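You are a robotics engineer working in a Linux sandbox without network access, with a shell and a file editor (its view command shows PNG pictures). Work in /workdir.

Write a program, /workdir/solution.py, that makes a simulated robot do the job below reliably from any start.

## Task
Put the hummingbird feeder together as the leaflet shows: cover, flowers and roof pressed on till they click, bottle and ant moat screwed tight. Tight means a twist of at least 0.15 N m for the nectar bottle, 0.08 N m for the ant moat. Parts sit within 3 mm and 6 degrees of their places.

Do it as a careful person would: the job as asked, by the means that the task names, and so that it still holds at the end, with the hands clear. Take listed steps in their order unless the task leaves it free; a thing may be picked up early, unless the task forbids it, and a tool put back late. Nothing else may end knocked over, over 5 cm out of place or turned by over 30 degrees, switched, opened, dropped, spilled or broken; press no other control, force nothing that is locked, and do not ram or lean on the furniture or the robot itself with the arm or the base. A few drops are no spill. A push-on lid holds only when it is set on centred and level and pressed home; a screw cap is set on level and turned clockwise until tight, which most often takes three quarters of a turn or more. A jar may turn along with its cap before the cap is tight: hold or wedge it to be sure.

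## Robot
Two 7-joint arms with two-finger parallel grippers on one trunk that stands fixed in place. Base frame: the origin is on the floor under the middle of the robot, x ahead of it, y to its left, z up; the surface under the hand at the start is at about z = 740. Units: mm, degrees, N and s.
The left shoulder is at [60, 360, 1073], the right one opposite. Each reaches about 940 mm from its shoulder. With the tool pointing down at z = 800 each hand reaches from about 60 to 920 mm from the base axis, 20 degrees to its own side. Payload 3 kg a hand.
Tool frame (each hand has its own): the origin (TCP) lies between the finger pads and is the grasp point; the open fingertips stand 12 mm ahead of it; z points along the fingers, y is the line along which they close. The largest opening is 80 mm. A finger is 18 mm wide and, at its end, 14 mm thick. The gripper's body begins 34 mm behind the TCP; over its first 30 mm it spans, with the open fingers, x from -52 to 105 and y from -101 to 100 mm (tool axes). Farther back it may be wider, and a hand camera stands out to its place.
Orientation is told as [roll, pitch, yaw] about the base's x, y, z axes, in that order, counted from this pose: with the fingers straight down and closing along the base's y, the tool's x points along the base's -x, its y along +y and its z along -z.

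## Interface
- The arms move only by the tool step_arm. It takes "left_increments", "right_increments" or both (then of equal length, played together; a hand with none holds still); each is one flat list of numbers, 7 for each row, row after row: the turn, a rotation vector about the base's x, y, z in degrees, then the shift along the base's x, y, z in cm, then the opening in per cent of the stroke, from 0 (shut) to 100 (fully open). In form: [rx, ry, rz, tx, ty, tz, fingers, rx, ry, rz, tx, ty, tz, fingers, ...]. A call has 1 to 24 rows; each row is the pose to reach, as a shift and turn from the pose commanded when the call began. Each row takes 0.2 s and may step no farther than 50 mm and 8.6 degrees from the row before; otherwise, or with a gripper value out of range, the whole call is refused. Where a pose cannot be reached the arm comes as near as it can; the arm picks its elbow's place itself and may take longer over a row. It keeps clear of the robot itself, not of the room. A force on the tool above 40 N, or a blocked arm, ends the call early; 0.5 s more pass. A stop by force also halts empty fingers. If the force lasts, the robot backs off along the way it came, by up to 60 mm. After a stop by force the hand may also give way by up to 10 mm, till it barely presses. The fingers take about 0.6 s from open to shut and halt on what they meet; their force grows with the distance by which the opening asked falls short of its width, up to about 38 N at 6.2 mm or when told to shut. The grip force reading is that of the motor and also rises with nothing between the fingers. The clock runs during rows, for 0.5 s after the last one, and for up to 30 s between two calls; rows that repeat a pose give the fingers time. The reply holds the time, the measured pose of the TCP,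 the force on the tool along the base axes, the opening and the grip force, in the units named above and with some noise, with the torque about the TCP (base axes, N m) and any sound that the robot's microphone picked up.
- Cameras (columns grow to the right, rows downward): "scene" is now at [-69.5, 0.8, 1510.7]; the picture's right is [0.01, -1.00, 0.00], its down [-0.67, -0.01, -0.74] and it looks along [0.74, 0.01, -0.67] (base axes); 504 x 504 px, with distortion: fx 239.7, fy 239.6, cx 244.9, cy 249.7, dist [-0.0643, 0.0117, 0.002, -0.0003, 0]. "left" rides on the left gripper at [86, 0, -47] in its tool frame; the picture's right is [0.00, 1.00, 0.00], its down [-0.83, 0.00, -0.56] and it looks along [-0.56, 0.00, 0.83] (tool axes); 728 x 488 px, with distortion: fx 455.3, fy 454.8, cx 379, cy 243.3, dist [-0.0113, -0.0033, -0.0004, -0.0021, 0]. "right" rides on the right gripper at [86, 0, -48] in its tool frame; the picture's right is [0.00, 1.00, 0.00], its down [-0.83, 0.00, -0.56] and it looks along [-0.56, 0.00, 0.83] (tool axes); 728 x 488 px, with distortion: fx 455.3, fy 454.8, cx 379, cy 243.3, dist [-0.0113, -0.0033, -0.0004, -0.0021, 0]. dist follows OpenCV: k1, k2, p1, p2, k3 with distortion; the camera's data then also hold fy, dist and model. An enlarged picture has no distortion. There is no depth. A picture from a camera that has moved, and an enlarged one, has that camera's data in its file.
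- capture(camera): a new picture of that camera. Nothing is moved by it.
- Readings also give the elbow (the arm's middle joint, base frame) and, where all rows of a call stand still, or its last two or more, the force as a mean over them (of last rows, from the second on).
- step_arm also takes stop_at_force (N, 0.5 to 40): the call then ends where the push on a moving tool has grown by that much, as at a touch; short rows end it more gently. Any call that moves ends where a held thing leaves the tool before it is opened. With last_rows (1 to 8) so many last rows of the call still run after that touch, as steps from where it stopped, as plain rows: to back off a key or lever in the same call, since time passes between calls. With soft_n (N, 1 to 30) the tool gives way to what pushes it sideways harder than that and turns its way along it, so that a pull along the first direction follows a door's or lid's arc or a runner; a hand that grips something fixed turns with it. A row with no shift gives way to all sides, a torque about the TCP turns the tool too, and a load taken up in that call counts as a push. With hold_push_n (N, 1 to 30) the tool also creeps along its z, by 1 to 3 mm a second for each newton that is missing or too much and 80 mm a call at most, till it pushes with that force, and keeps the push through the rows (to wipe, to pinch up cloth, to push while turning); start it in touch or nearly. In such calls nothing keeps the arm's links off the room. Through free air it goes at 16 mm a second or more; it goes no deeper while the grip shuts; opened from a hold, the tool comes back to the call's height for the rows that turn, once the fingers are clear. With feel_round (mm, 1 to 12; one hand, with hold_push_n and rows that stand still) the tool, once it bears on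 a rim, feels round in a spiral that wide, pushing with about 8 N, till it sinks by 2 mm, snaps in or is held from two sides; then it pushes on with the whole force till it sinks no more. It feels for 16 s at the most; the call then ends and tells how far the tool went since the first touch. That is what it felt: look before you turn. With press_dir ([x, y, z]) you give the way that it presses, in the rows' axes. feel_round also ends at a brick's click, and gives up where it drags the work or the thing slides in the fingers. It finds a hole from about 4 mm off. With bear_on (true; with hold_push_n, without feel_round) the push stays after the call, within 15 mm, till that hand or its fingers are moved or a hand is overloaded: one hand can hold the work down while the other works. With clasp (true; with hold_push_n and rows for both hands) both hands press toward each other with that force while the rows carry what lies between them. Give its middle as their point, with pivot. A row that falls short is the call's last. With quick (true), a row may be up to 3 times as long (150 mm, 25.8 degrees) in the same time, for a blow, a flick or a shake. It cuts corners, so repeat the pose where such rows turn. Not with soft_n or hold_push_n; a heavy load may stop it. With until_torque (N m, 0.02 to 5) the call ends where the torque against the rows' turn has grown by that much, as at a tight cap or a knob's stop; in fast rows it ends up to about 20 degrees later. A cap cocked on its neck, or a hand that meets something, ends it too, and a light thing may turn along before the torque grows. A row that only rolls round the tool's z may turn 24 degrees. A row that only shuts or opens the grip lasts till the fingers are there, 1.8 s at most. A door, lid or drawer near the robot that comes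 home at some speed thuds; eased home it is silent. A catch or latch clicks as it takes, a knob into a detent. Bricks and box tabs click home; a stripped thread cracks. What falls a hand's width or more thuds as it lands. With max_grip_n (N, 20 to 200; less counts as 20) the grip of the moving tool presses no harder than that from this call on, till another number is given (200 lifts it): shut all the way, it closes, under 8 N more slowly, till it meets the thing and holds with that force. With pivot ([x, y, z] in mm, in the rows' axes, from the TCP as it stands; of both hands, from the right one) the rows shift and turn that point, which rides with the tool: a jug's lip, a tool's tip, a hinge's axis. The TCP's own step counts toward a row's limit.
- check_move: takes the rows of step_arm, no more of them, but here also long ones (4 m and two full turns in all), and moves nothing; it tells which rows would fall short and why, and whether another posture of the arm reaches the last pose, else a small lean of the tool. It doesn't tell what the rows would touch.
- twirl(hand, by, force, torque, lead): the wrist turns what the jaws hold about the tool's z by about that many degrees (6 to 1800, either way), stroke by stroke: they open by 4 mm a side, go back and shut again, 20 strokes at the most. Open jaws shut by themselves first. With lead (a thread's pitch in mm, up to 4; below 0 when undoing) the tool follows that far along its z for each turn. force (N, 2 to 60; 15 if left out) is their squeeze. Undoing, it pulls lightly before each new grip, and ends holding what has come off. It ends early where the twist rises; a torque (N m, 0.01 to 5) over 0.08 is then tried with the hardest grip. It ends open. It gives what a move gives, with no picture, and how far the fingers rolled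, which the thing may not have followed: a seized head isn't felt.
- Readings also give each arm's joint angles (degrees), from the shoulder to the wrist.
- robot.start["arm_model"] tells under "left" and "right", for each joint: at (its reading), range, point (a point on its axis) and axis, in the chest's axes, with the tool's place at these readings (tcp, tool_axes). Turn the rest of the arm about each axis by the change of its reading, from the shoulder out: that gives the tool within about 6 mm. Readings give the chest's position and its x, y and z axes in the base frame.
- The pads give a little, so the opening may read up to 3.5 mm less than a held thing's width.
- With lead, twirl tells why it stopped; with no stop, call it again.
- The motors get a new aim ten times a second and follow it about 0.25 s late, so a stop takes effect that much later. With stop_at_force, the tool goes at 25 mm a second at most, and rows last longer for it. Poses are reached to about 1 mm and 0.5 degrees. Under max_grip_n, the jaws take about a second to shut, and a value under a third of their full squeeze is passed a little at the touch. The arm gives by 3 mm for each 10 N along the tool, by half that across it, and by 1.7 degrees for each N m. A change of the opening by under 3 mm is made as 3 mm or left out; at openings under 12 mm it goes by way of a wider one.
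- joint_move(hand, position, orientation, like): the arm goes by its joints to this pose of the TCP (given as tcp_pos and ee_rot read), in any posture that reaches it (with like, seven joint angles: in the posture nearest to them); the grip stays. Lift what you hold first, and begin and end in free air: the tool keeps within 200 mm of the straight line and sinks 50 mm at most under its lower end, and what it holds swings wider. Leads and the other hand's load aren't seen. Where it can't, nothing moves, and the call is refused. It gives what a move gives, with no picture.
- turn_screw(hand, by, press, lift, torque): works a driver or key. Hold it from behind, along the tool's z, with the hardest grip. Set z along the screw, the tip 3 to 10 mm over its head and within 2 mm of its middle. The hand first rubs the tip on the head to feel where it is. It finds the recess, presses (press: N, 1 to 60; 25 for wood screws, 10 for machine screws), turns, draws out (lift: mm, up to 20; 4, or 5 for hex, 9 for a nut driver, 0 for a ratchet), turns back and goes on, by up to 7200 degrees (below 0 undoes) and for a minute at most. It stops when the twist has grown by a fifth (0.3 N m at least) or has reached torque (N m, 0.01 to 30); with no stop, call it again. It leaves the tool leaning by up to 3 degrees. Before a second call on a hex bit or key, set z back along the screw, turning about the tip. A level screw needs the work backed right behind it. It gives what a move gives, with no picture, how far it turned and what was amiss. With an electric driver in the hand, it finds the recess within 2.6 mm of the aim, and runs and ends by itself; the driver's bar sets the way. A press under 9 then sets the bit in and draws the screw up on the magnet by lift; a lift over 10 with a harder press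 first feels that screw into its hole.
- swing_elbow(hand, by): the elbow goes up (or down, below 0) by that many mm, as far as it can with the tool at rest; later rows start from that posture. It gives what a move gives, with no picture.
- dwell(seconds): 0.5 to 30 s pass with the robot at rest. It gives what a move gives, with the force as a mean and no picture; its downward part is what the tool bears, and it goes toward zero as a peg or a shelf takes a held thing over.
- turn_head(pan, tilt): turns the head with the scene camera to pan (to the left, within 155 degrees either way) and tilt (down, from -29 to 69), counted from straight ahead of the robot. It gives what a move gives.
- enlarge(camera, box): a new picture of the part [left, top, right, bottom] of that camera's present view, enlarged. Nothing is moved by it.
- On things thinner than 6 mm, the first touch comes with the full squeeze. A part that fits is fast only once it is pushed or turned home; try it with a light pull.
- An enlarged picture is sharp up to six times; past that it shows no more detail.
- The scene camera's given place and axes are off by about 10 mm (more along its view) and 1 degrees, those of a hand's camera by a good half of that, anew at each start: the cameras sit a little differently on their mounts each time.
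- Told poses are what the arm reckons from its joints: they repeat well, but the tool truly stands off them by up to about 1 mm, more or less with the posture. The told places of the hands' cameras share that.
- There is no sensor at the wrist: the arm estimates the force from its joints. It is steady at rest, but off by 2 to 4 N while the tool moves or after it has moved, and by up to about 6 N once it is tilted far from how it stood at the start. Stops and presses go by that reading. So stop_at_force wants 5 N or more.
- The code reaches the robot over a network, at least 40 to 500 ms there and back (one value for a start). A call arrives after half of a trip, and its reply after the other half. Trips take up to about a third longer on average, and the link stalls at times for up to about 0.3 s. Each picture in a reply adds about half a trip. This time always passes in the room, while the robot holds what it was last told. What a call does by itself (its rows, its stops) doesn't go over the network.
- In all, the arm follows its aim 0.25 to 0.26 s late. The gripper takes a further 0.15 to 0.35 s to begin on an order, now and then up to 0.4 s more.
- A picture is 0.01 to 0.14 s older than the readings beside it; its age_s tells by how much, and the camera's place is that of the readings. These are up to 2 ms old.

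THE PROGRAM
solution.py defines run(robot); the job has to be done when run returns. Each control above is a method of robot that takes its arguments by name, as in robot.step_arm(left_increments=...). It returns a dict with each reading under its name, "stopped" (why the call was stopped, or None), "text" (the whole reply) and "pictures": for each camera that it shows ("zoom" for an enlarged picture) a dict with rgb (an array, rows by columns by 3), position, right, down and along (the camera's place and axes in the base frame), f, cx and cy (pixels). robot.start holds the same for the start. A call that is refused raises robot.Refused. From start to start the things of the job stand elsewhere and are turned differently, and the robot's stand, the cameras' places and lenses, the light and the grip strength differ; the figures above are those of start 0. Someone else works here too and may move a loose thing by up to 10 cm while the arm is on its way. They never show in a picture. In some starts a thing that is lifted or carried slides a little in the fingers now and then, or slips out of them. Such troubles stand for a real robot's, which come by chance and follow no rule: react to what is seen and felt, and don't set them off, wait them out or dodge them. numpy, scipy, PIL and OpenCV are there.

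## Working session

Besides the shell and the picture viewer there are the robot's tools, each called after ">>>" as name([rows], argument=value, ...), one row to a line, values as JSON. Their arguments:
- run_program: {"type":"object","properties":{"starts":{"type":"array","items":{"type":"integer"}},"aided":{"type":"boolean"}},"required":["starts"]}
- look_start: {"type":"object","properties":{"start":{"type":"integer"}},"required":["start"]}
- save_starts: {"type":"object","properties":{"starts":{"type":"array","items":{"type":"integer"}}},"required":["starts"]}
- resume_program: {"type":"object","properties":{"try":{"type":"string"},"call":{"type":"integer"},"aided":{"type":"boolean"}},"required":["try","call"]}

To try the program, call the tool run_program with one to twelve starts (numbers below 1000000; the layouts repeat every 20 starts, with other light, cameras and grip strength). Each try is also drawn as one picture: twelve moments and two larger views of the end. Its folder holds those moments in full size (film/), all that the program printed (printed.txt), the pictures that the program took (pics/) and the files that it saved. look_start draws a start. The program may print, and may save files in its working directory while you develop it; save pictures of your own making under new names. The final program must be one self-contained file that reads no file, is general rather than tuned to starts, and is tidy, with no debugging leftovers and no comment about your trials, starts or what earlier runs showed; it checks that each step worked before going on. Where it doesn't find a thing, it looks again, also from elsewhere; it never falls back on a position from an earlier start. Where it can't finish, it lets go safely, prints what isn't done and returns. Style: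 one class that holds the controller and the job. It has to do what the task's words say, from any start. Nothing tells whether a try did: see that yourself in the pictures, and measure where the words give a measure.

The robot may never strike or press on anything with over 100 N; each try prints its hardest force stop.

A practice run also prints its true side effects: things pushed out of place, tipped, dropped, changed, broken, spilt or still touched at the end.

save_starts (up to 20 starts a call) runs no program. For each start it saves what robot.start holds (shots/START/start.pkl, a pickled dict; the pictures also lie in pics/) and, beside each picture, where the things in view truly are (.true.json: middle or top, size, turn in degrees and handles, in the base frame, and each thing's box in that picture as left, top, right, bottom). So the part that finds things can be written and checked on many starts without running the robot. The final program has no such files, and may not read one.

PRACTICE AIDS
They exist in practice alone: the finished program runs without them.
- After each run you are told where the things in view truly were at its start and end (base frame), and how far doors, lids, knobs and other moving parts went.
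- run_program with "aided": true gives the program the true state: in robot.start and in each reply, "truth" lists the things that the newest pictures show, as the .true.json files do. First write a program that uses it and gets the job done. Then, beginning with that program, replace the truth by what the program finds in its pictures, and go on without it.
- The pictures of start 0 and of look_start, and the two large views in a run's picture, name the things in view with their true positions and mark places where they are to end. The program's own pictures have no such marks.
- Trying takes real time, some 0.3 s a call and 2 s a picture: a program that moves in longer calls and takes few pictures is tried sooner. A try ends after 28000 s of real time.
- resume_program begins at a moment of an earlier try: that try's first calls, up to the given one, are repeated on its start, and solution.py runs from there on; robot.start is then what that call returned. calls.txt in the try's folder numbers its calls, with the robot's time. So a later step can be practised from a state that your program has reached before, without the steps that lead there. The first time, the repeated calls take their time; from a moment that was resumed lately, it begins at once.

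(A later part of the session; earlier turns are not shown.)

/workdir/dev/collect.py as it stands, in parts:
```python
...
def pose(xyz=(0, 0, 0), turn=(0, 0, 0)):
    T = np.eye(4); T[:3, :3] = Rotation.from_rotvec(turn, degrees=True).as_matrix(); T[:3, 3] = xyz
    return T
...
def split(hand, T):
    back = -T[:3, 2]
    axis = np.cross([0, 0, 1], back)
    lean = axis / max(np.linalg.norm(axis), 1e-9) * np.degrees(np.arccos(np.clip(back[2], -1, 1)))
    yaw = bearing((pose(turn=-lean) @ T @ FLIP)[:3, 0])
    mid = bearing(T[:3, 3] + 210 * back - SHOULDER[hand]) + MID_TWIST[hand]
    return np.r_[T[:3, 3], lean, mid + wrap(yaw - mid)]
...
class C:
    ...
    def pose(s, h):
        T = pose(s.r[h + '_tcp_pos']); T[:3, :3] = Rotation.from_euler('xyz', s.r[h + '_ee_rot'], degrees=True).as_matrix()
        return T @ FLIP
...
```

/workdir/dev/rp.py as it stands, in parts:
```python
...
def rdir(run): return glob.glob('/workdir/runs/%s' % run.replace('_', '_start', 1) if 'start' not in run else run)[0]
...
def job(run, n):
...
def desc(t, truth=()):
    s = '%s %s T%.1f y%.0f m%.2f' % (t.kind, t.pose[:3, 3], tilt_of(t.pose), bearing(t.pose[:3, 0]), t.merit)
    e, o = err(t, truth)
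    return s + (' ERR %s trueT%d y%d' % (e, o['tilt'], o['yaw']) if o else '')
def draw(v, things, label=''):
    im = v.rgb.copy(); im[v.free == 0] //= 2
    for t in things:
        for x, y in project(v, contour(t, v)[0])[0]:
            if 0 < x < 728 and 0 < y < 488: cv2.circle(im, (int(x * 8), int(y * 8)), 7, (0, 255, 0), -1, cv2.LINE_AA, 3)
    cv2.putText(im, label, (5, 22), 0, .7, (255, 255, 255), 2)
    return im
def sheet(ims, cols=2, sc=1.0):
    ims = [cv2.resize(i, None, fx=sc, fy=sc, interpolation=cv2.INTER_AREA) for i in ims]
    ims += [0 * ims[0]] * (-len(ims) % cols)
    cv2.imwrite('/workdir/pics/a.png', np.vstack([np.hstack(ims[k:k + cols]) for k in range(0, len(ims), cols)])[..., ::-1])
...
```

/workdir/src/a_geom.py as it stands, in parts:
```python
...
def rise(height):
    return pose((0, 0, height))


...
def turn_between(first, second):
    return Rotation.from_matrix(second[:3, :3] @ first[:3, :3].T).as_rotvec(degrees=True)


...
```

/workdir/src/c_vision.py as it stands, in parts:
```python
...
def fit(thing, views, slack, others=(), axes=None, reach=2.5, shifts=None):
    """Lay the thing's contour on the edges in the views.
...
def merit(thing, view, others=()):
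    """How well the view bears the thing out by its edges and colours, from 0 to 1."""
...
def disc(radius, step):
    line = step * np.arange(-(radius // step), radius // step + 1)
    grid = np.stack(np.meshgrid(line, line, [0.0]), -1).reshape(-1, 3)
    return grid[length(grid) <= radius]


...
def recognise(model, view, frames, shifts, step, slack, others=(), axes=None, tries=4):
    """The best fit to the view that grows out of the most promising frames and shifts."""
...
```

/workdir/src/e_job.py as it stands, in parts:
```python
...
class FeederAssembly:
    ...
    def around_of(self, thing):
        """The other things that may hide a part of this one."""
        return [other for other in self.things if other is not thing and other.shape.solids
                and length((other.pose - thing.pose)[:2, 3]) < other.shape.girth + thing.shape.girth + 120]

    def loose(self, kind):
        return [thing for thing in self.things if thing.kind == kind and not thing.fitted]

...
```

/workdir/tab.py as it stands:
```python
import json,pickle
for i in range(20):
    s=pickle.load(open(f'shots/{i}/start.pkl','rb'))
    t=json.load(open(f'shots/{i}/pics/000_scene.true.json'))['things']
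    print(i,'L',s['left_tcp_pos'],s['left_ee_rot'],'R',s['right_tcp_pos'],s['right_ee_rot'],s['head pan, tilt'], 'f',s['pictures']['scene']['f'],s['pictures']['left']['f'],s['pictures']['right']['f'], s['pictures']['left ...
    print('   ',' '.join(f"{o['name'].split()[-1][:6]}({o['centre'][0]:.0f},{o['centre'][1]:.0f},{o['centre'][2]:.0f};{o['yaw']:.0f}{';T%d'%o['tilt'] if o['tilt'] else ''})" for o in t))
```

```bash
cd /workdir; sed -n 1,115p runs/046_start117/log.txt | grep -v " bear " | cut -c1-230; python3 tab.py 2>/dev/null | grep -A16 -i "start 17\|^17" | head -30
```

```text
   0.0 c0  ===== stand_basin basin
   1.9 c2    LOOK 1 right [ 359.4 -139.8 1150.2] tw-82 sl0 j7 27.6 cpu0
   7.3 c5    LOOK 2 left [ 449.9  400.  1149.3] tw39 sl0 j7 -3.2 cpu0
   7.3 c5    new basin [586.9 137.5 733.8] T0.7 y0 m0.93
   7.3 c5    new ring [615.5 507.4 748.6] T0.6 y-25 m0.80
   7.3 c5    new cover [646.9 -56.7 741.3] T1.4 y-36 m0.67
   7.3 c5    new bottle [ 668.6 -161.1  727.6] T2.6 y-0 m0.59
   7.3 c5    new roof [650.1 355.9 741.2] T0.7 y0 m0.78
   7.3 c5    new moat [ 614.9 -230.2  727.9] T1.8 y0 m0.77
   7.3 c5    new washer [523.9 373.7 752.2] T2.2 y0 m0.72
   7.3 c5    new flower [381.2 -26.8 726.5] T1.7 y-27 m0.87
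   7.3 c5    new flower [ 521.  -192.4  732.2] T3.3 y-22 m0.84
   7.3 c5    new flower [ 533.4 -236.6  734. ] T2.9 y-32 m0.82
   7.3 c5    new flower [521.5 -94.8 732.5] T4.0 y21 m0.82
   7.3 c5    new flower [533.1 -18.3 734.4] T3.4 y19 m0.78
   7.3 c5    new perch tray [606.8 461.9 740. ] T0.0 y-8 m0.85
   7.3 c5    new leaflet [828.3  42.8 740. ] T0.0 y7 m0.84
  44.8 c8    LOOK 3 left [586.1 137.4 898.1] tw-130 sl0 j7 -175.7 cpu69
  49.0 c10    LOOK 4 left [635.  149.6 957.9] tw-48 sl0 j7 -96.7 cpu70
  53.7 c12    LOOK 5 left [602.   87.1 894.1] tw49 sl15 j7 -6.4 cpu70
  58.3 c14    LOOK 6 left [586.3 138.  897.8] tw130 sl0 j7 68.1 cpu71
  60.8 c16    LOOK 7 left [542.9  56.6 918.9] tw145 sl15 j7 92.2 cpu71
  60.8 c16   mount [ 88.2   2.6 -52. ] basin [581.2 138.5 740. ] T0.0 y-0 m0.93
  60.8 c16   site [460. 130. 740.]
  60.8 c16    plan left basin [581.2 138.5 740. ] T0.0 y-0 m0.93 cost6.0 open26 slant0 pitch0 gz28.0 tw121
  63.8 c18    LOOK 8 left [537.1 170.3 878.2] tw121 sl0 j7 60.5 cpu72
  63.8 c18    observe True basin [581.2 138.3 739.9] T0.0 y-0 m0.91
  63.8 c18    plan left basin [581.2 138.3 739.9] T0.0 y-0 m0.91 cost5.7 open26 slant0 pitch0 gz28.0 tw121
  65.9 c20    LOOK 9 left [537.4 169.7 802.6] tw121 sl0 j7 50.9 cpu73
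  65.9 c20    observe True basin [580.9 137.7 740.2] T0.0 y-0 m0.84
  65.9 c20    plan left basin [581.  137.9 740.1] T0.0 y-0 m0.84 cost5.7 open26 slant0 pitch0 gz28.0 tw121
  70.7 c22    ARM left {'stop_at_force': 7} [537.6, 170.0, 768.1] [0.0, -0.1, 54.0] F [0.9, 1.7, 0.2] M [-0.12, 0.06, 0.02] w 25.6 []
  72.0 c23    ARM left {} [537.5, 170.0, 768.2] [0.0, -0.1, 53.9] F [0.7, 1.5, 0.4] M [-0.11, 0.03, 0.05] w 2.9 []
  84.6 c28    ARM left {'stop_at_force': 7} [512.7, 146.1, 768.0] [0.0, 0.0, -72.1] F [-0.2, 2.3, -0.3] M [-0.14, -0.08, 0.2] w 2.9 ['stopped in row 12 (left hand): touch']
  84.6 c28   delivered basin [460.8 129.7 739.9] T0.1 y-126 m0.84 over seat [ 0.8 -0.3 -0.1]
  85.9 c29   ARM left {} [512.7, 146.1, 768.0] [-0.1, -0.1, -72.1] F [-0.4, 2.1, -0.2] M [-0.09, -0.02, 0.19] w 10.8 []
  96.3 c33    LOOK 10 right [460.2 130.2 904.1] tw-130 sl0 j7 93.9 cpu73
 100.5 c35    LOOK 11 right [410.7 131.4 963.3] tw-49 sl0 j7 14.6 cpu74
 105.3 c37    LOOK 12 right [459.6 181.4 899. ] tw37 sl15 j7 -58.2 cpu74
 109.9 c39    LOOK 13 right [460.9 129.4 903.5] tw130 sl0 j7 -147.7 cpu75
 112.4 c41    LOOK 14 right [520.5 189.2 925.3] tw131 sl15 j7 -159.9 cpu76
 112.4 c41   mount [ 86.1   1.6 -56.5] basin [462.9 131.  740. ] T0.0 y0 m0.84
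 119.9 c44   LOOK 15 right [ 498.3 -210.6 1065.5] tw8 sl0 j7 -65.6 cpu76
 119.9 c44   observe True cover [660.5 -48.1 738.2] T0.0 y-34 m0.84
 119.9 c44   observe True moat [ 619.3 -228.2  739.7] T0.0 y0 m0.83
 119.9 c44   observe False flower [381.2 -26.8 726.5] T1.7 y-27 m0.87
 119.9 c44   FORGET flower [381.2 -26.8 726.5] T1.7 y-27 m0.87
 119.9 c44   observe False flower [ 521.  -192.4  732.2] T3.3 y-22 m0.84
 119.9 c44   FORGET flower [ 521.  -192.4  732.2] T3.3 y-22 m0.84
 119.9 c44   observe True flower [ 538.7 -235.8  736.4] T0.0 y-33 m0.89
 119.9 c44   observe False flower [521.5 -94.8 732.5] T4.0 y21 m0.82
 119.9 c44   FORGET flower [521.5 -94.8 732.5] T4.0 y21 m0.82
 119.9 c44   observe False flower [533.1 -18.3 734.4] T3.4 y19 m0.78
 119.9 c44   FORGET flower [533.1 -18.3 734.4] T3.4 y19 m0.78
 119.9 c44   new bottle [ 678.9 -156.9  738.4] T0.8 y0 m0.75
 119.9 c44   new flower [ 525.1 -191.   736.1] T0.8 y-21 m0.89
 119.9 c44   new flower [523.9 -91.6 737.4] T1.8 y-48 m0.88
 119.9 c44   new flower [377.  -27.4 734.3] T2.0 y-23 m0.88
 119.9 c44   new flower [533.  -12.8 739.1] T0.7 y20 m0.84
 150.9 c47   LOOK 16 left [ 517.5  485.4 1058.6] tw-7 sl1 j7 -44.0 cpu101
 150.9 c47   observe True ring [610.2 506.4 752.7] T0.0 y-26 m0.84
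 150.9 c47   observe True roof [644.  354.3 745.4] T0.0 y-0 m0.79
 150.9 c47   observe True washer [519.6 373.7 754.6] T6.5 y-2 m0.75
 150.9 c47   observe True perch tray [603.  461.6 740.1] T0.0 y-8 m0.80
 150.9 c47  ===== lay_in ring
 150.9 c47    plan left ring [610.2 506.4 752.7] T0.0 y-26 m0.84 cost13.0 open14 slant0 pitch0 gz16.0 tw1
 164.9 c49    LOOK 17 left [562.3 436.4 878.9] tw1 sl0 j7 -53.7 cpu112
 164.9 c49    observe True ring [610.3 507.1 752.6] T0.0 y-26 m0.81
 164.9 c49    observe True perch tray [603.3 462.4 740.2] T0.0 y-8 m0.77
 164.9 c49    plan left ring [610.3 507.1 752.6] T0.0 y-26 m0.81 cost13.0 open14 slant0 pitch0 gz16.0 tw1
 168.3 c51    LOOK 18 left [560.4 437.8 803.2] tw1 sl0 j7 -62.3 cpu114
 168.3 c51    observe True ring [609.8 507.5 752.4] T0.0 y-27 m0.82
 168.3 c51    plan left ring [610.1 507.3 752.5] T0.0 y-26 m0.82 cost13.0 open14 slant0 pitch0 gz16.0 tw1
 174.2 c53    ARM left {'stop_at_force': 7} [560.6, 438.7, 767.9] [0.0, -0.3, -35.5] F [0.0, 2.5, 1.8] M [-0.21, 0.08, -0.03] w 13.9 []
 175.3 c54    ARM left {} [561.0, 438.5, 768.3] [-0.3, 0.0, -35.5] F [0.0, 2.7, 1.9] M [-0.17, 0.02, -0.16] w 4.8 []
 180.4 c57     LOOK 19 left [379.6 117.6 874.3] tw1 sl0 j7 -43.4 cpu115
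 180.4 c57     held True m0.80 ring [462.6 130.5 857.1] T0.9 y-72 m0.82 change [ 0.4 -0.2 -1.5] [-0.9 -0.4 -0.5]
 180.4 c57     feeder True basin [461.6 129.5 740. ] T0.0 y0 m0.84 merit 0.77
 188.6 c60    ARM left {'stop_at_force': 7} [378.9, 115.3, 767.4] [0.9, 0.2, -80.2] F [-1.0, 1.5, 1.3] M [-0.05, -0.15, 0.01] w 4.8 ['stopped in row 17 (left hand): touch']
 188.6 c60   delivered ring [462.1 129.3 751.8] T0.5 y-72 m0.82 over seat [ 0.5 -0.2  1.3]
 190.2 c61   ARM left {} [378.9, 115.4, 767.4] [0.6, 0.6, -80.2] F [-1.2, 2.7, -0.9] M [-0.14, -0.19, 0.04] w 13.9 []
 194.8 c64    LOOK 20 left [454.1 151.6 930.5] tw1 sl0 j7 -42.7 cpu116
 194.8 c64    feeder True basin [460.9 129.7 740. ] T0.0 y0 m0.84 merit 0.91
 194.8 c64    measure True [ 0.6 -0.2  1.2] ring [461.5 129.5 751.7] T0.1 y1 m0.72
 194.8 c64  ===== press_on cover
 194.8 c64    plan left cover [660.5 -48.1 738.2] T0.0 y-34 m0.84 cost9.1 open56 slant0 pitch0 gz29.5 tw9
 199.0 c66    LOOK 21 left [660.1 -48.5 877.8] tw9 sl0 j7 -42.4 cpu117
 199.0 c66    observe True cover [662.4 -49.6 745.4] T0.0 y-36 m0.86
 199.0 c66    observe True bottle [ 677.1 -161.   742.6] T0.0 y0 m0.60
 199.0 c66    plan left cover [662.4 -49.6 745.4] T0.0 y-36 m0.86 cost9.1 open56 slant0 pitch0 gz29.5 tw7
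 202.6 c68    LOOK 22 left [662.1 -50.1 809.6] tw7 sl0 j7 -44.5 cpu119
 202.6 c68    observe True cover [662.7 -49.4 744.9] T0.0 y-36 m0.84
 202.6 c68    plan left cover [662.5 -49.5 745.1] T0.0 y-36 m0.84 cost9.1 open56 slant0 pitch0 gz29.5 tw7
 207.8 c70    ARM left {'stop_at_force': 7} [662.3, -49.0, 773.9] [-0.1, -0.1, -72.1] F [1.0, 1.9, 0.7] M [0.06, 0.13, 0.02] w 55.7 []
 209.6 c71    ARM left {} [662.3, -49.0, 774.1] [0.0, -0.1, -72.6] F [1.2, 1.6, 0.6] M [0.04, 0.09, 0.0] w 38.0 []
 214.0 c74     LOOK 23 left [460.3 130.1 848.1] tw3 sl0 j7 -47.9 cpu120
 214.0 c74     held True m0.87 cover [460.5 129.6 818.6] T0.1 y-35 m0.84 change [ 0.1  0.  -0.5] [-0.  -0.1  0.5]
 214.0 c74     feeder True basin [461.3 129.8 740. ] T0.0 y0 m0.84 merit 0.83
 219.7 c77    ARM left {'stop_at_force': 7} [461.2, 129.9, 799.5] [0.2, 0.0, -72.6] F [0.6, 1.6, 0.6] M [0.01, 0.08, 0.14] w 38.0 ['stopped in row 8 (left hand): touch']
 219.7 c77   delivered cover [461.5 129.5 770. ] T0.2 y-36 m0.84 over seat [ 0.2 -0.3  2. ]
 220.8 c78   ARM left {} [461.1, 129.9, 799.5] [0.2, 0.0, -72.6] F [0.7, 1.3, -0.6] M [0.08, 0.06, 0.15] w 48.1 []
 224.2 c81    LOOK 24 left [464.2 121.1 908.7] tw3 sl0 j7 -43.3 cpu120
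 224.2 c81    feeder True cover [461.3 129.4 770. ] T0.2 y-36 m0.84 merit 0.85
 224.2 c81    measure True [ 0.1 -0.3  3.1] cover [461.2 129.4 771.1] T0.3 y-36 m0.89
 232.2 c83    ARM left {'stop_at_force': 7} [460.8, 129.9, 817.5] [-0.3, 0.1, -71.6] F [-0.2, 1.3, 1.3] M [0.03, -0.05, 0.11] w 22.0 ['stopped in row 11 (left hand): touch']
 237.8 c88     ARM left {} [461.0, 130.4, 816.4] [0.0, -0.1, -71.5] F [-4.3, 3.6, 23.0] M [0.18, -0.12, 0.11] w 21.7 ['heard: snap']
 242.3 c92    LOOK 25 left [464.3 121.1 908.9] tw4 sl0 j7 -42.1 cpu123
 242.3 c92    feeder True cover [461.5 129.3 768. ] T0.0 y-36 m0.84 merit 0.80
 242.3 c92    measure True [-0.1  0.1  1.6] cover [461.5 129.4 769.6] T0.2 y-36 m0.89
17 L [547.6, 255.4, 1056.8] [0.0, 0.0, 0.0] R [564.1, -251.5, 992.5] [0.0, -0.1, 0.0] [10.4, 56.1] f 283.7 455.3 455.3 (488, 728, 3)
    basin(581,138,757;-156) ring(611,507,757;-98) washer(521,373,754;-98) cover(663,-51,762;-90) flower(536,-14,759;-90) flower(524,-92,756;-13) flower(379,-22,752;154) flower(523,-193,756;13) flower(535,-238,759;2) bottle(677,-161,808;-90) roof(645,356,769;-98) moat(617,-231,775;-90) tray(617,-126,751;-90) tray(604,462,748;-98)
18 L [508.6, 210.7, 1041.4] [-0.1, 0.0, 0.1] R [500.0, -261.4, 1022.1] [0.0, 0.0, 0.0] [4.6, 47.5] f 293.8 455.3 455.3 (488, 728, 3)
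    basin(582,135,757;-144) ring(644,545,757;-99) washer(552,413,754;-99) cover(655,-55,762;-90) flower(528,-18,759;-90) flower(464,-39,751;-77;T49) flower(437,-145,752;137) flower(550,-151,756;85) flower(528,-242,759;2) bottle(670,-165,808;-90) roof(676,394,769;-99) moat(610,-235,775;-90) tray(610,-130,751;-90) tray(637,501,748;-99)
19 L [614.3, 302.5, 1083.6] [0.0, -0.1, 0.0] R [503.1, -200.5, 1086.3] [0.0, 0.0, 0.0] [13.8, 50.3] f 263.8 455.3 455.3 (488, 728, 3)
    basin(629,205,757;-76) ring(625,551,757;-104) washer(523,427,754;-104) cover(686,-17,762;-98) flower(565,36,759;-98) flower(380,-47,752;7) flower(534,-147,755;156;T49) flower(415,26,752;95) flower(535,-185,759;-6) bottle(686,-128,808;-98) roof(644,397,769;-104) moat(617,-190,775;-98) tray(631,-86,751;-98) leafle(908,260,873;-92) tray(615,508,748;-104)
```

```bash
cd /workdir; cat dev/rp.py; cat dev/sum.sh; grep -h "mount" runs/04[26]_*/log.txt | cut -c1-160; ls shots shots/17
```

```text
import pickle, glob, sys, time, os
for _f in sorted(glob.glob('/workdir/src/[a-e]_*.py')): exec(compile(open(_f).read(), _f, 'exec'))
np.set_printoptions(suppress=True, linewidth=220, precision=1)
NAME = {'basin': 'feeder basin', 'ring': 'perch ring', 'washer': 'neck washer', 'cover': 'feeder cover', 'crown': 'feeder cover', 'flower': 'feeder flower', 'bottle': 'nectar bottle', 'roof': 'copper roof', 'moat': 'ant moat', 'flower tray': 'flower tray', 'perch tray': 'perch tray', 'leaflet': 'feeder leaflet'}
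HH = {'basin': 34, 'ring': 11, 'washer': 5, 'cover': 36, 'crown': 36, 'flower': 24, 'bottle': 128, 'roof': 46, 'moat': 62, 'flower tray': 22, 'perch tray': 16, 'leaflet': 266}
def rdir(run): return glob.glob('/workdir/runs/%s' % run.replace('_', '_start', 1) if 'start' not in run else run)[0]
def load(run, n):
    d = pickle.load(open('%s/v/%03d.pkl' % (rdir(run), n), 'rb')); d['pic']['rgb'] = cv2.imdecode(d['pic']['rgb'], 1); return d
def job(run, n):
    d = load(run, n); st = d['state']; j = FeederAssembly.__new__(FeederAssembly); j.work = None; j.things = []
    for k, v in st.items():
        if k != 'things': setattr(j, k, v)
    j.leads = []; j.flowers = st.get('flowers', 5 - len(st.get('ports', ())))
    for e in st['things']:
        t = body(e['kind'], e['pose']); t.fitted = e['fitted']; t.merit = e['merit']; j.things.append(t)
        if e['work']: j.work = t
        if t.kind == 'cover': t.shape = COVERS[j.flowers]
    if not hasattr(j, 'wanted'): j.wanted = {k: t.count for k, t in THINGS.items()}; j.misses = []
    j.tool = lambda hand=None: d['tool']
    j.readings = {j.hand + '_grip_width': d['width']}
    if run[:3] <= '023':
        M = pickle.load(open('/workdir/dev/mounts.pkl', 'rb')); j.mounts = {h: M[run, h] for h in SHOULDER}
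    v = make_view(d['pic'], d['tool'], j.mounts[j.hand], d['width']); v.rgb = d['pic']['rgb']; v.tool = d['tool']; v.truth = d['truth']
    return j, v
def err(t, truth):
    c = [o for o in truth if o['name'] == NAME.get(t.kind)]
    if not c: return None, None
    p = carried(t.pose, UP * HH[t.kind] / 2 + (66 * (t.kind == 'leaflet'), 0, 0)); o = min(c, key=lambda o: length(p - o['centre']))
    return p - o['centre'], o
def desc(t, truth=()):
    s = '%s %s T%.1f y%.0f m%.2f' % (t.kind, t.pose[:3, 3], tilt_of(t.pose), bearing(t.pose[:3, 0]), t.merit)
    e, o = err(t, truth)
    return s + (' ERR %s trueT%d y%d' % (e, o['tilt'], o['yaw']) if o else '')
def draw(v, things, label=''):
    im = v.rgb.copy(); im[v.free == 0] //= 2
    for t in things:
        for x, y in project(v, contour(t, v)[0])[0]:
            if 0 < x < 728 and 0 < y < 488: cv2.circle(im, (int(x * 8), int(y * 8)), 7, (0, 255, 0), -1, cv2.LINE_AA, 3)
    cv2.putText(im, label, (5, 22), 0, .7, (255, 255, 255), 2)
    return im
def sheet(ims, cols=2, sc=1.0):
    ims = [cv2.resize(i, None, fx=sc, fy=sc, interpolation=cv2.INTER_AREA) for i in ims]
    ims += [0 * ims[0]] * (-len(ims) % cols)
    cv2.imwrite('/workdir/pics/a.png', np.vstack([np.hstack(ims[k:k + cols]) for k in range(0, len(ims), cols)])[..., ::-1])
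def looks(run, key):
    """numbers of the LOOKs that are followed by a log line containing key"""
    out, n = [], None
    for l in open(rdir(run) + '/log.txt'):
        if ' LOOK ' in l: n = int(l.split('LOOK')[1].split()[0])
        elif key in l and n not in out: out.append(n)
    return out
#!/bin/bash
# dev/sum.sh NNN : short summary of each try of a run
for d in /workdir/runs/$1_start*; do echo "## $(basename $d): $(tail -1 $d/log.txt | cut -c1-14) $(grep -o 'cpu[0-9]*' $d/log.txt | tail -1) $(tail -1 $d/printed.txt | cut -c1-80)"
grep -E "RAISE|JOINTS|pop|thud|crack|Traceback" $d/log.txt | grep -v "bear " | sed -E "s/ +/ /g; s/RuntimeError//; s/ F \[.* w [0-9.]*//" | cut -c1-130 | head -${2:-8}; done
  59.7 c16   mount [ 83.5   1.6 -46.8] basin [689.  186.1 740. ] T0.0 y0 m0.91
 108.5 c41   mount [ 87.4  -1.6 -41.9] basin [479.6 131.1 740. ] T0.0 y-0 m0.82
  60.3 c16   mount [ 83.9  -2.  -45.9] basin [620.5 230.5 740. ] T0.0 y-0 m0.90
 112.0 c41   mount [ 89.3  -1.7 -50.8] basin [430.6 199.7 740. ] T0.0 y-0 m0.82
  64.9 c16   mount [ 92.1   3.2 -47.4] basin [630.9 241.2 740. ] T0.0 y-0 m0.90
 123.2 c42   mount [ 88.8   0.1 -52.2] basin [429.9 209.6 740. ] T0.0 y0 m0.78
  59.2 c16   mount [ 84.2   0.8 -41.9] basin [745.5 195.9 740. ] T0.0 y-0 m0.88
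 108.5 c41   mount [ 84.    6.6 -50.3] basin [440.2  69.4 740. ] T0.0 y0 m0.82
  63.3 c16   mount [ 82.5   6.5 -49.6] basin [765.2 192.1 740. ] T0.0 y0 m0.92
 118.6 c41   mount [ 98.   -4.9 -47.1] basin [469.4 100.5 740. ] T0.0 y-0 m0.81
  58.8 c16   mount [ 83.6   2.7 -45.5] basin [703.1 182.7 740. ] T0.0 y0 m0.90
 106.8 c41   mount [ 86.8  -4.1 -42. ] basin [460.4 169.4 740. ] T0.0 y-0 m0.85
  65.1 c16   mount [ 78.2   0.8 -46.6] basin [631.1 134.5 740. ] T0.0 y0 m0.90
 122.2 c41   mount [ 82.5   0.3 -44.3] basin [430.2 110.1 740. ] T0.0 y1 m0.82
  60.0 c16   mount [ 82.1  -0.3 -43.4] basin [597.6 162.7 740. ] T0.0 y0 m0.90
 109.7 c41   mount [ 87.   -6.1 -46.6] basin [430.2 159.8 740. ] T0.0 y-0 m0.80
  63.2 c16   mount [ 78.1  -1.3 -36.2] basin [763.2 211.3 740. ] T0.0 y-0 m0.91
 120.0 c42   mount [ 86.6  -9.4 -46.1] basin [449.3 141.  740. ] T0.0 y-0 m0.81
  65.0 c16   mount [ 90.4   1.8 -55.4] basin [614.5 150.4 740. ] T0.0 y0 m0.87
 123.5 c41   mount [ 87.6   1.1 -53.8] basin [459.7 119.8 740. ] T0.0 y0 m0.79
  59.5 c16   mount [ 84.4  -3.7 -48.5] basin [605.4 175.2 740. ] T0.0 y0 m0.90
 108.7 c41   mount [ 80.3   2.6 -49. ] basin [429.4 140.3 740. ] T0.0 y-0 m0.80
  60.0 c16   mount [ 88.9   2.9 -51.4] basin [817.  240.8 740. ] T0.0 y0 m0.87
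 110.8 c41   mount [ 90.6  -3.2 -45.5] basin [438.1  60.3 740. ] T0.0 y-0 m0.83
  57.8 c16   mount [ 85.8   2.8 -42.4] basin [611.7 275.5 740. ] T0.0 y-0 m0.90
 105.1 c41   mount [ 82.1  -1.  -44.4] basin [429.6 239.6 740. ] T0.0 y0 m0.83
  59.8 c16   mount [ 88.7   1.3 -36.4] basin [707.9  56.5 740. ] T0.0 y-0 m0.91
 108.5 c41   mount [ 84.8   3.7 -43.6] basin [481.2  60.6 740. ] T0.0 y0 m0.79
  58.9 c16   mount [ 83.3   2.1 -41.3] basin [716.5 257.  740. ] T0.0 y0 m0.91
 108.6 c41   mount [ 86.4  -4.1 -47.8] basin [430.1 190.2 740. ] T0.0 y-0 m0.77
  60.5 c16   mount [ 89.5  -3.  -56.1] basin [647.9  85.8 740. ] T0.0 y0 m0.90
 109.9 c41   mount [ 87.2   5.5 -48. ] basin [431.3  99.5 740. ] T0.0 y-0 m0.83
  58.7 c16   mount [ 85.6   4.  -43.3] basin [630.6 115.3 740. ] T0.0 y0 m0.88
 106.5 c41   mount [ 93.1   4.3 -59. ] basin [480.2  69.8 740. ] T0.0 y0 m0.82
  60.8 c16   mount [ 88.2   2.6 -52. ] basin [581.2 138.5 740. ] T0.0 y-0 m0.93
 112.4 c41   mount [ 86.1   1.6 -56.5] basin [462.9 131.  740. ] T0.0 y0 m0.84
  64.8 c16   mount [ 91.8  -4.5 -48.8] basin [581.7 134.4 740. ] T0.0 y0 m0.90
 121.8 c41   mount [ 85.6   4.9 -48.8] basin [460.1 160.  740. ] T0.0 y-0 m0.83
  58.1 c16   mount [ 79.9   3.1 -49.2] basin [628.8 205.6 740. ] T0.0 y0 m0.89
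 106.0 c41   mount [ 90.4  -2.2 -45.3] basin [430.1 200.  740. ] T0.0 y-0 m0.81
  60.4 c16   mount [ 87.8   5.2 -48.3] basin [688.7 186.1 740. ] T0.0 y0 m0.89
 110.3 c41   mount [ 91.7   2.1 -46.9] basin [479.5 120.4 740. ] T0.0 y0 m0.83
  58.2 c16   mount [ 78.5  -0.1 -39.8] basin [745.8 195.5 740. ] T0.0 y-0 m0.89
 106.1 c41   mount [ 85.6   4.5 -38.9] basin [459.7  70.2 740. ] T0.0 y0 m0.81
  58.4 c16   mount [ 77.9   2.1 -45.6] basin [702.4 181.7 740. ] T0.0 y0 m0.90
 106.1 c41   mount [ 87.7   1.  -39.5] basin [441.1 160.6 740. ] T0.0 y-0 m0.81
  60.4 c16   mount [ 74.1  -7.6 -35.8] basin [632.3 134.1 740. ] T0.0 y-1 m0.88
 129.7 c53   mount [ 88.8  -6.4 -51.9] basin [439.9 119.  740. ] T0.0 y0 m0.76
shots:
0
1
10
11
12
13
14
15
16
17
18
19
2
3
4
5
6
7
8
9

shots/17:
pics
start.pkl
```

```bash
cd /workdir; cat > dev/t_cal.py <<'EOF'
exec(open('/workdir/dev/rp.py').read())
def calviews(run):
    out=[];ns=[]
    for l in open(rdir(run)+'/log.txt'):
        if ' LOOK ' in l: ns.append(int(l.split('LOOK')[1].split()[0]))
        if ' mount ' in l: out.append(ns[-5:])
    return out
def recal(run, ns, show=False):
    j,_=job(run,ns[0]); basin=j.loose('basin')[0]; others=j.around_of(basin)
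    views=[job(run,n)[1] for n in ns]; shifts=[]; ms=[]
    for v in views:
        frames = [rise(height) @ basin.pose for height in range(-12, 13, 3)]
        found = recognise(basin, v, frames, disc(32, 2), 2, [5, 5, 4, 1, 1, 3], others)
        shifts.append((found.pose - basin.pose)[:3, 3]); ms.append(found.merit)
        if show: print(desc(found), shifts[-1])
    mount = fit(basin, views, [10, 10, 0.1, 0.01, 0.01, 3], others, reach=2, shifts=shifts)
    m2=[merit(basin,v,others) for v in views]
    return j,basin,views,mount,np.array(ms),np.array(m2),np.array(shifts)
if __name__=='__main__':
    run='046_117'
    for ns in calviews(run):
        j,b,views,mount,ms,m2,sh=recal(run,ns,True)
        print(ns,mount[:3,3],turn_between(np.eye(4),mount),(100*ms).round(),(100*m2).round(),b.pose[:3,3])
    sheet([draw(v,[b],str(n)) for v,n in zip(views,ns)],2,1.0)
EOF
python3 dev/t_cal.py
```

```text
basin [578.  140.  735.8] T0.4 y-0 m0.92 [-8.5  2.3 -4.2]
basin [579.2 134.9 735.3] T0.4 y-0 m0.94 [-7.3 -2.7 -4.7]
basin [582.7 137.  736.1] T0.7 y0 m0.93 [-3.8 -0.7 -3.9]
basin [583.8 141.  735.7] T0.4 y-0 m0.89 [-2.7  3.3 -4.3]
basin [583.7 142.6 737.3] T0.2 y0 m0.90 [-2.8  4.9 -2.7]
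[3, 4, 5, 6, 7] [ 2.1  0.4 -5. ] [ 0.3 -0.4  0.1] [92. 94. 93. 89. 90.] [91. 93. 90. 90. 89.] [581.2 138.5 740. ]
basin [465.2 124.8 724.3] T0.7 y-0 m0.73 [  4.4  -4.9 -15.7]
basin [467.3 133.2 720.2] T0.5 y0 m0.86 [  6.4   3.6 -19.8]
basin [462.8 133.7 726.1] T1.5 y0 m0.66 [  2.    4.  -13.9]
basin [462.5 133.4 730.4] T3.6 y-0 m0.69 [ 1.7  3.8 -9.6]
basin [453.5 125.9 724.9] T1.1 y-0 m0.77 [ -7.3  -3.7 -15.1]
[10, 11, 12, 13, 14] [  2.9   5.3 -15.5] [-0.   0.1 -1.2] [73. 86. 66. 69. 77.] [67. 73. 68. 66. 65.] [462.9 131.  740. ]
```

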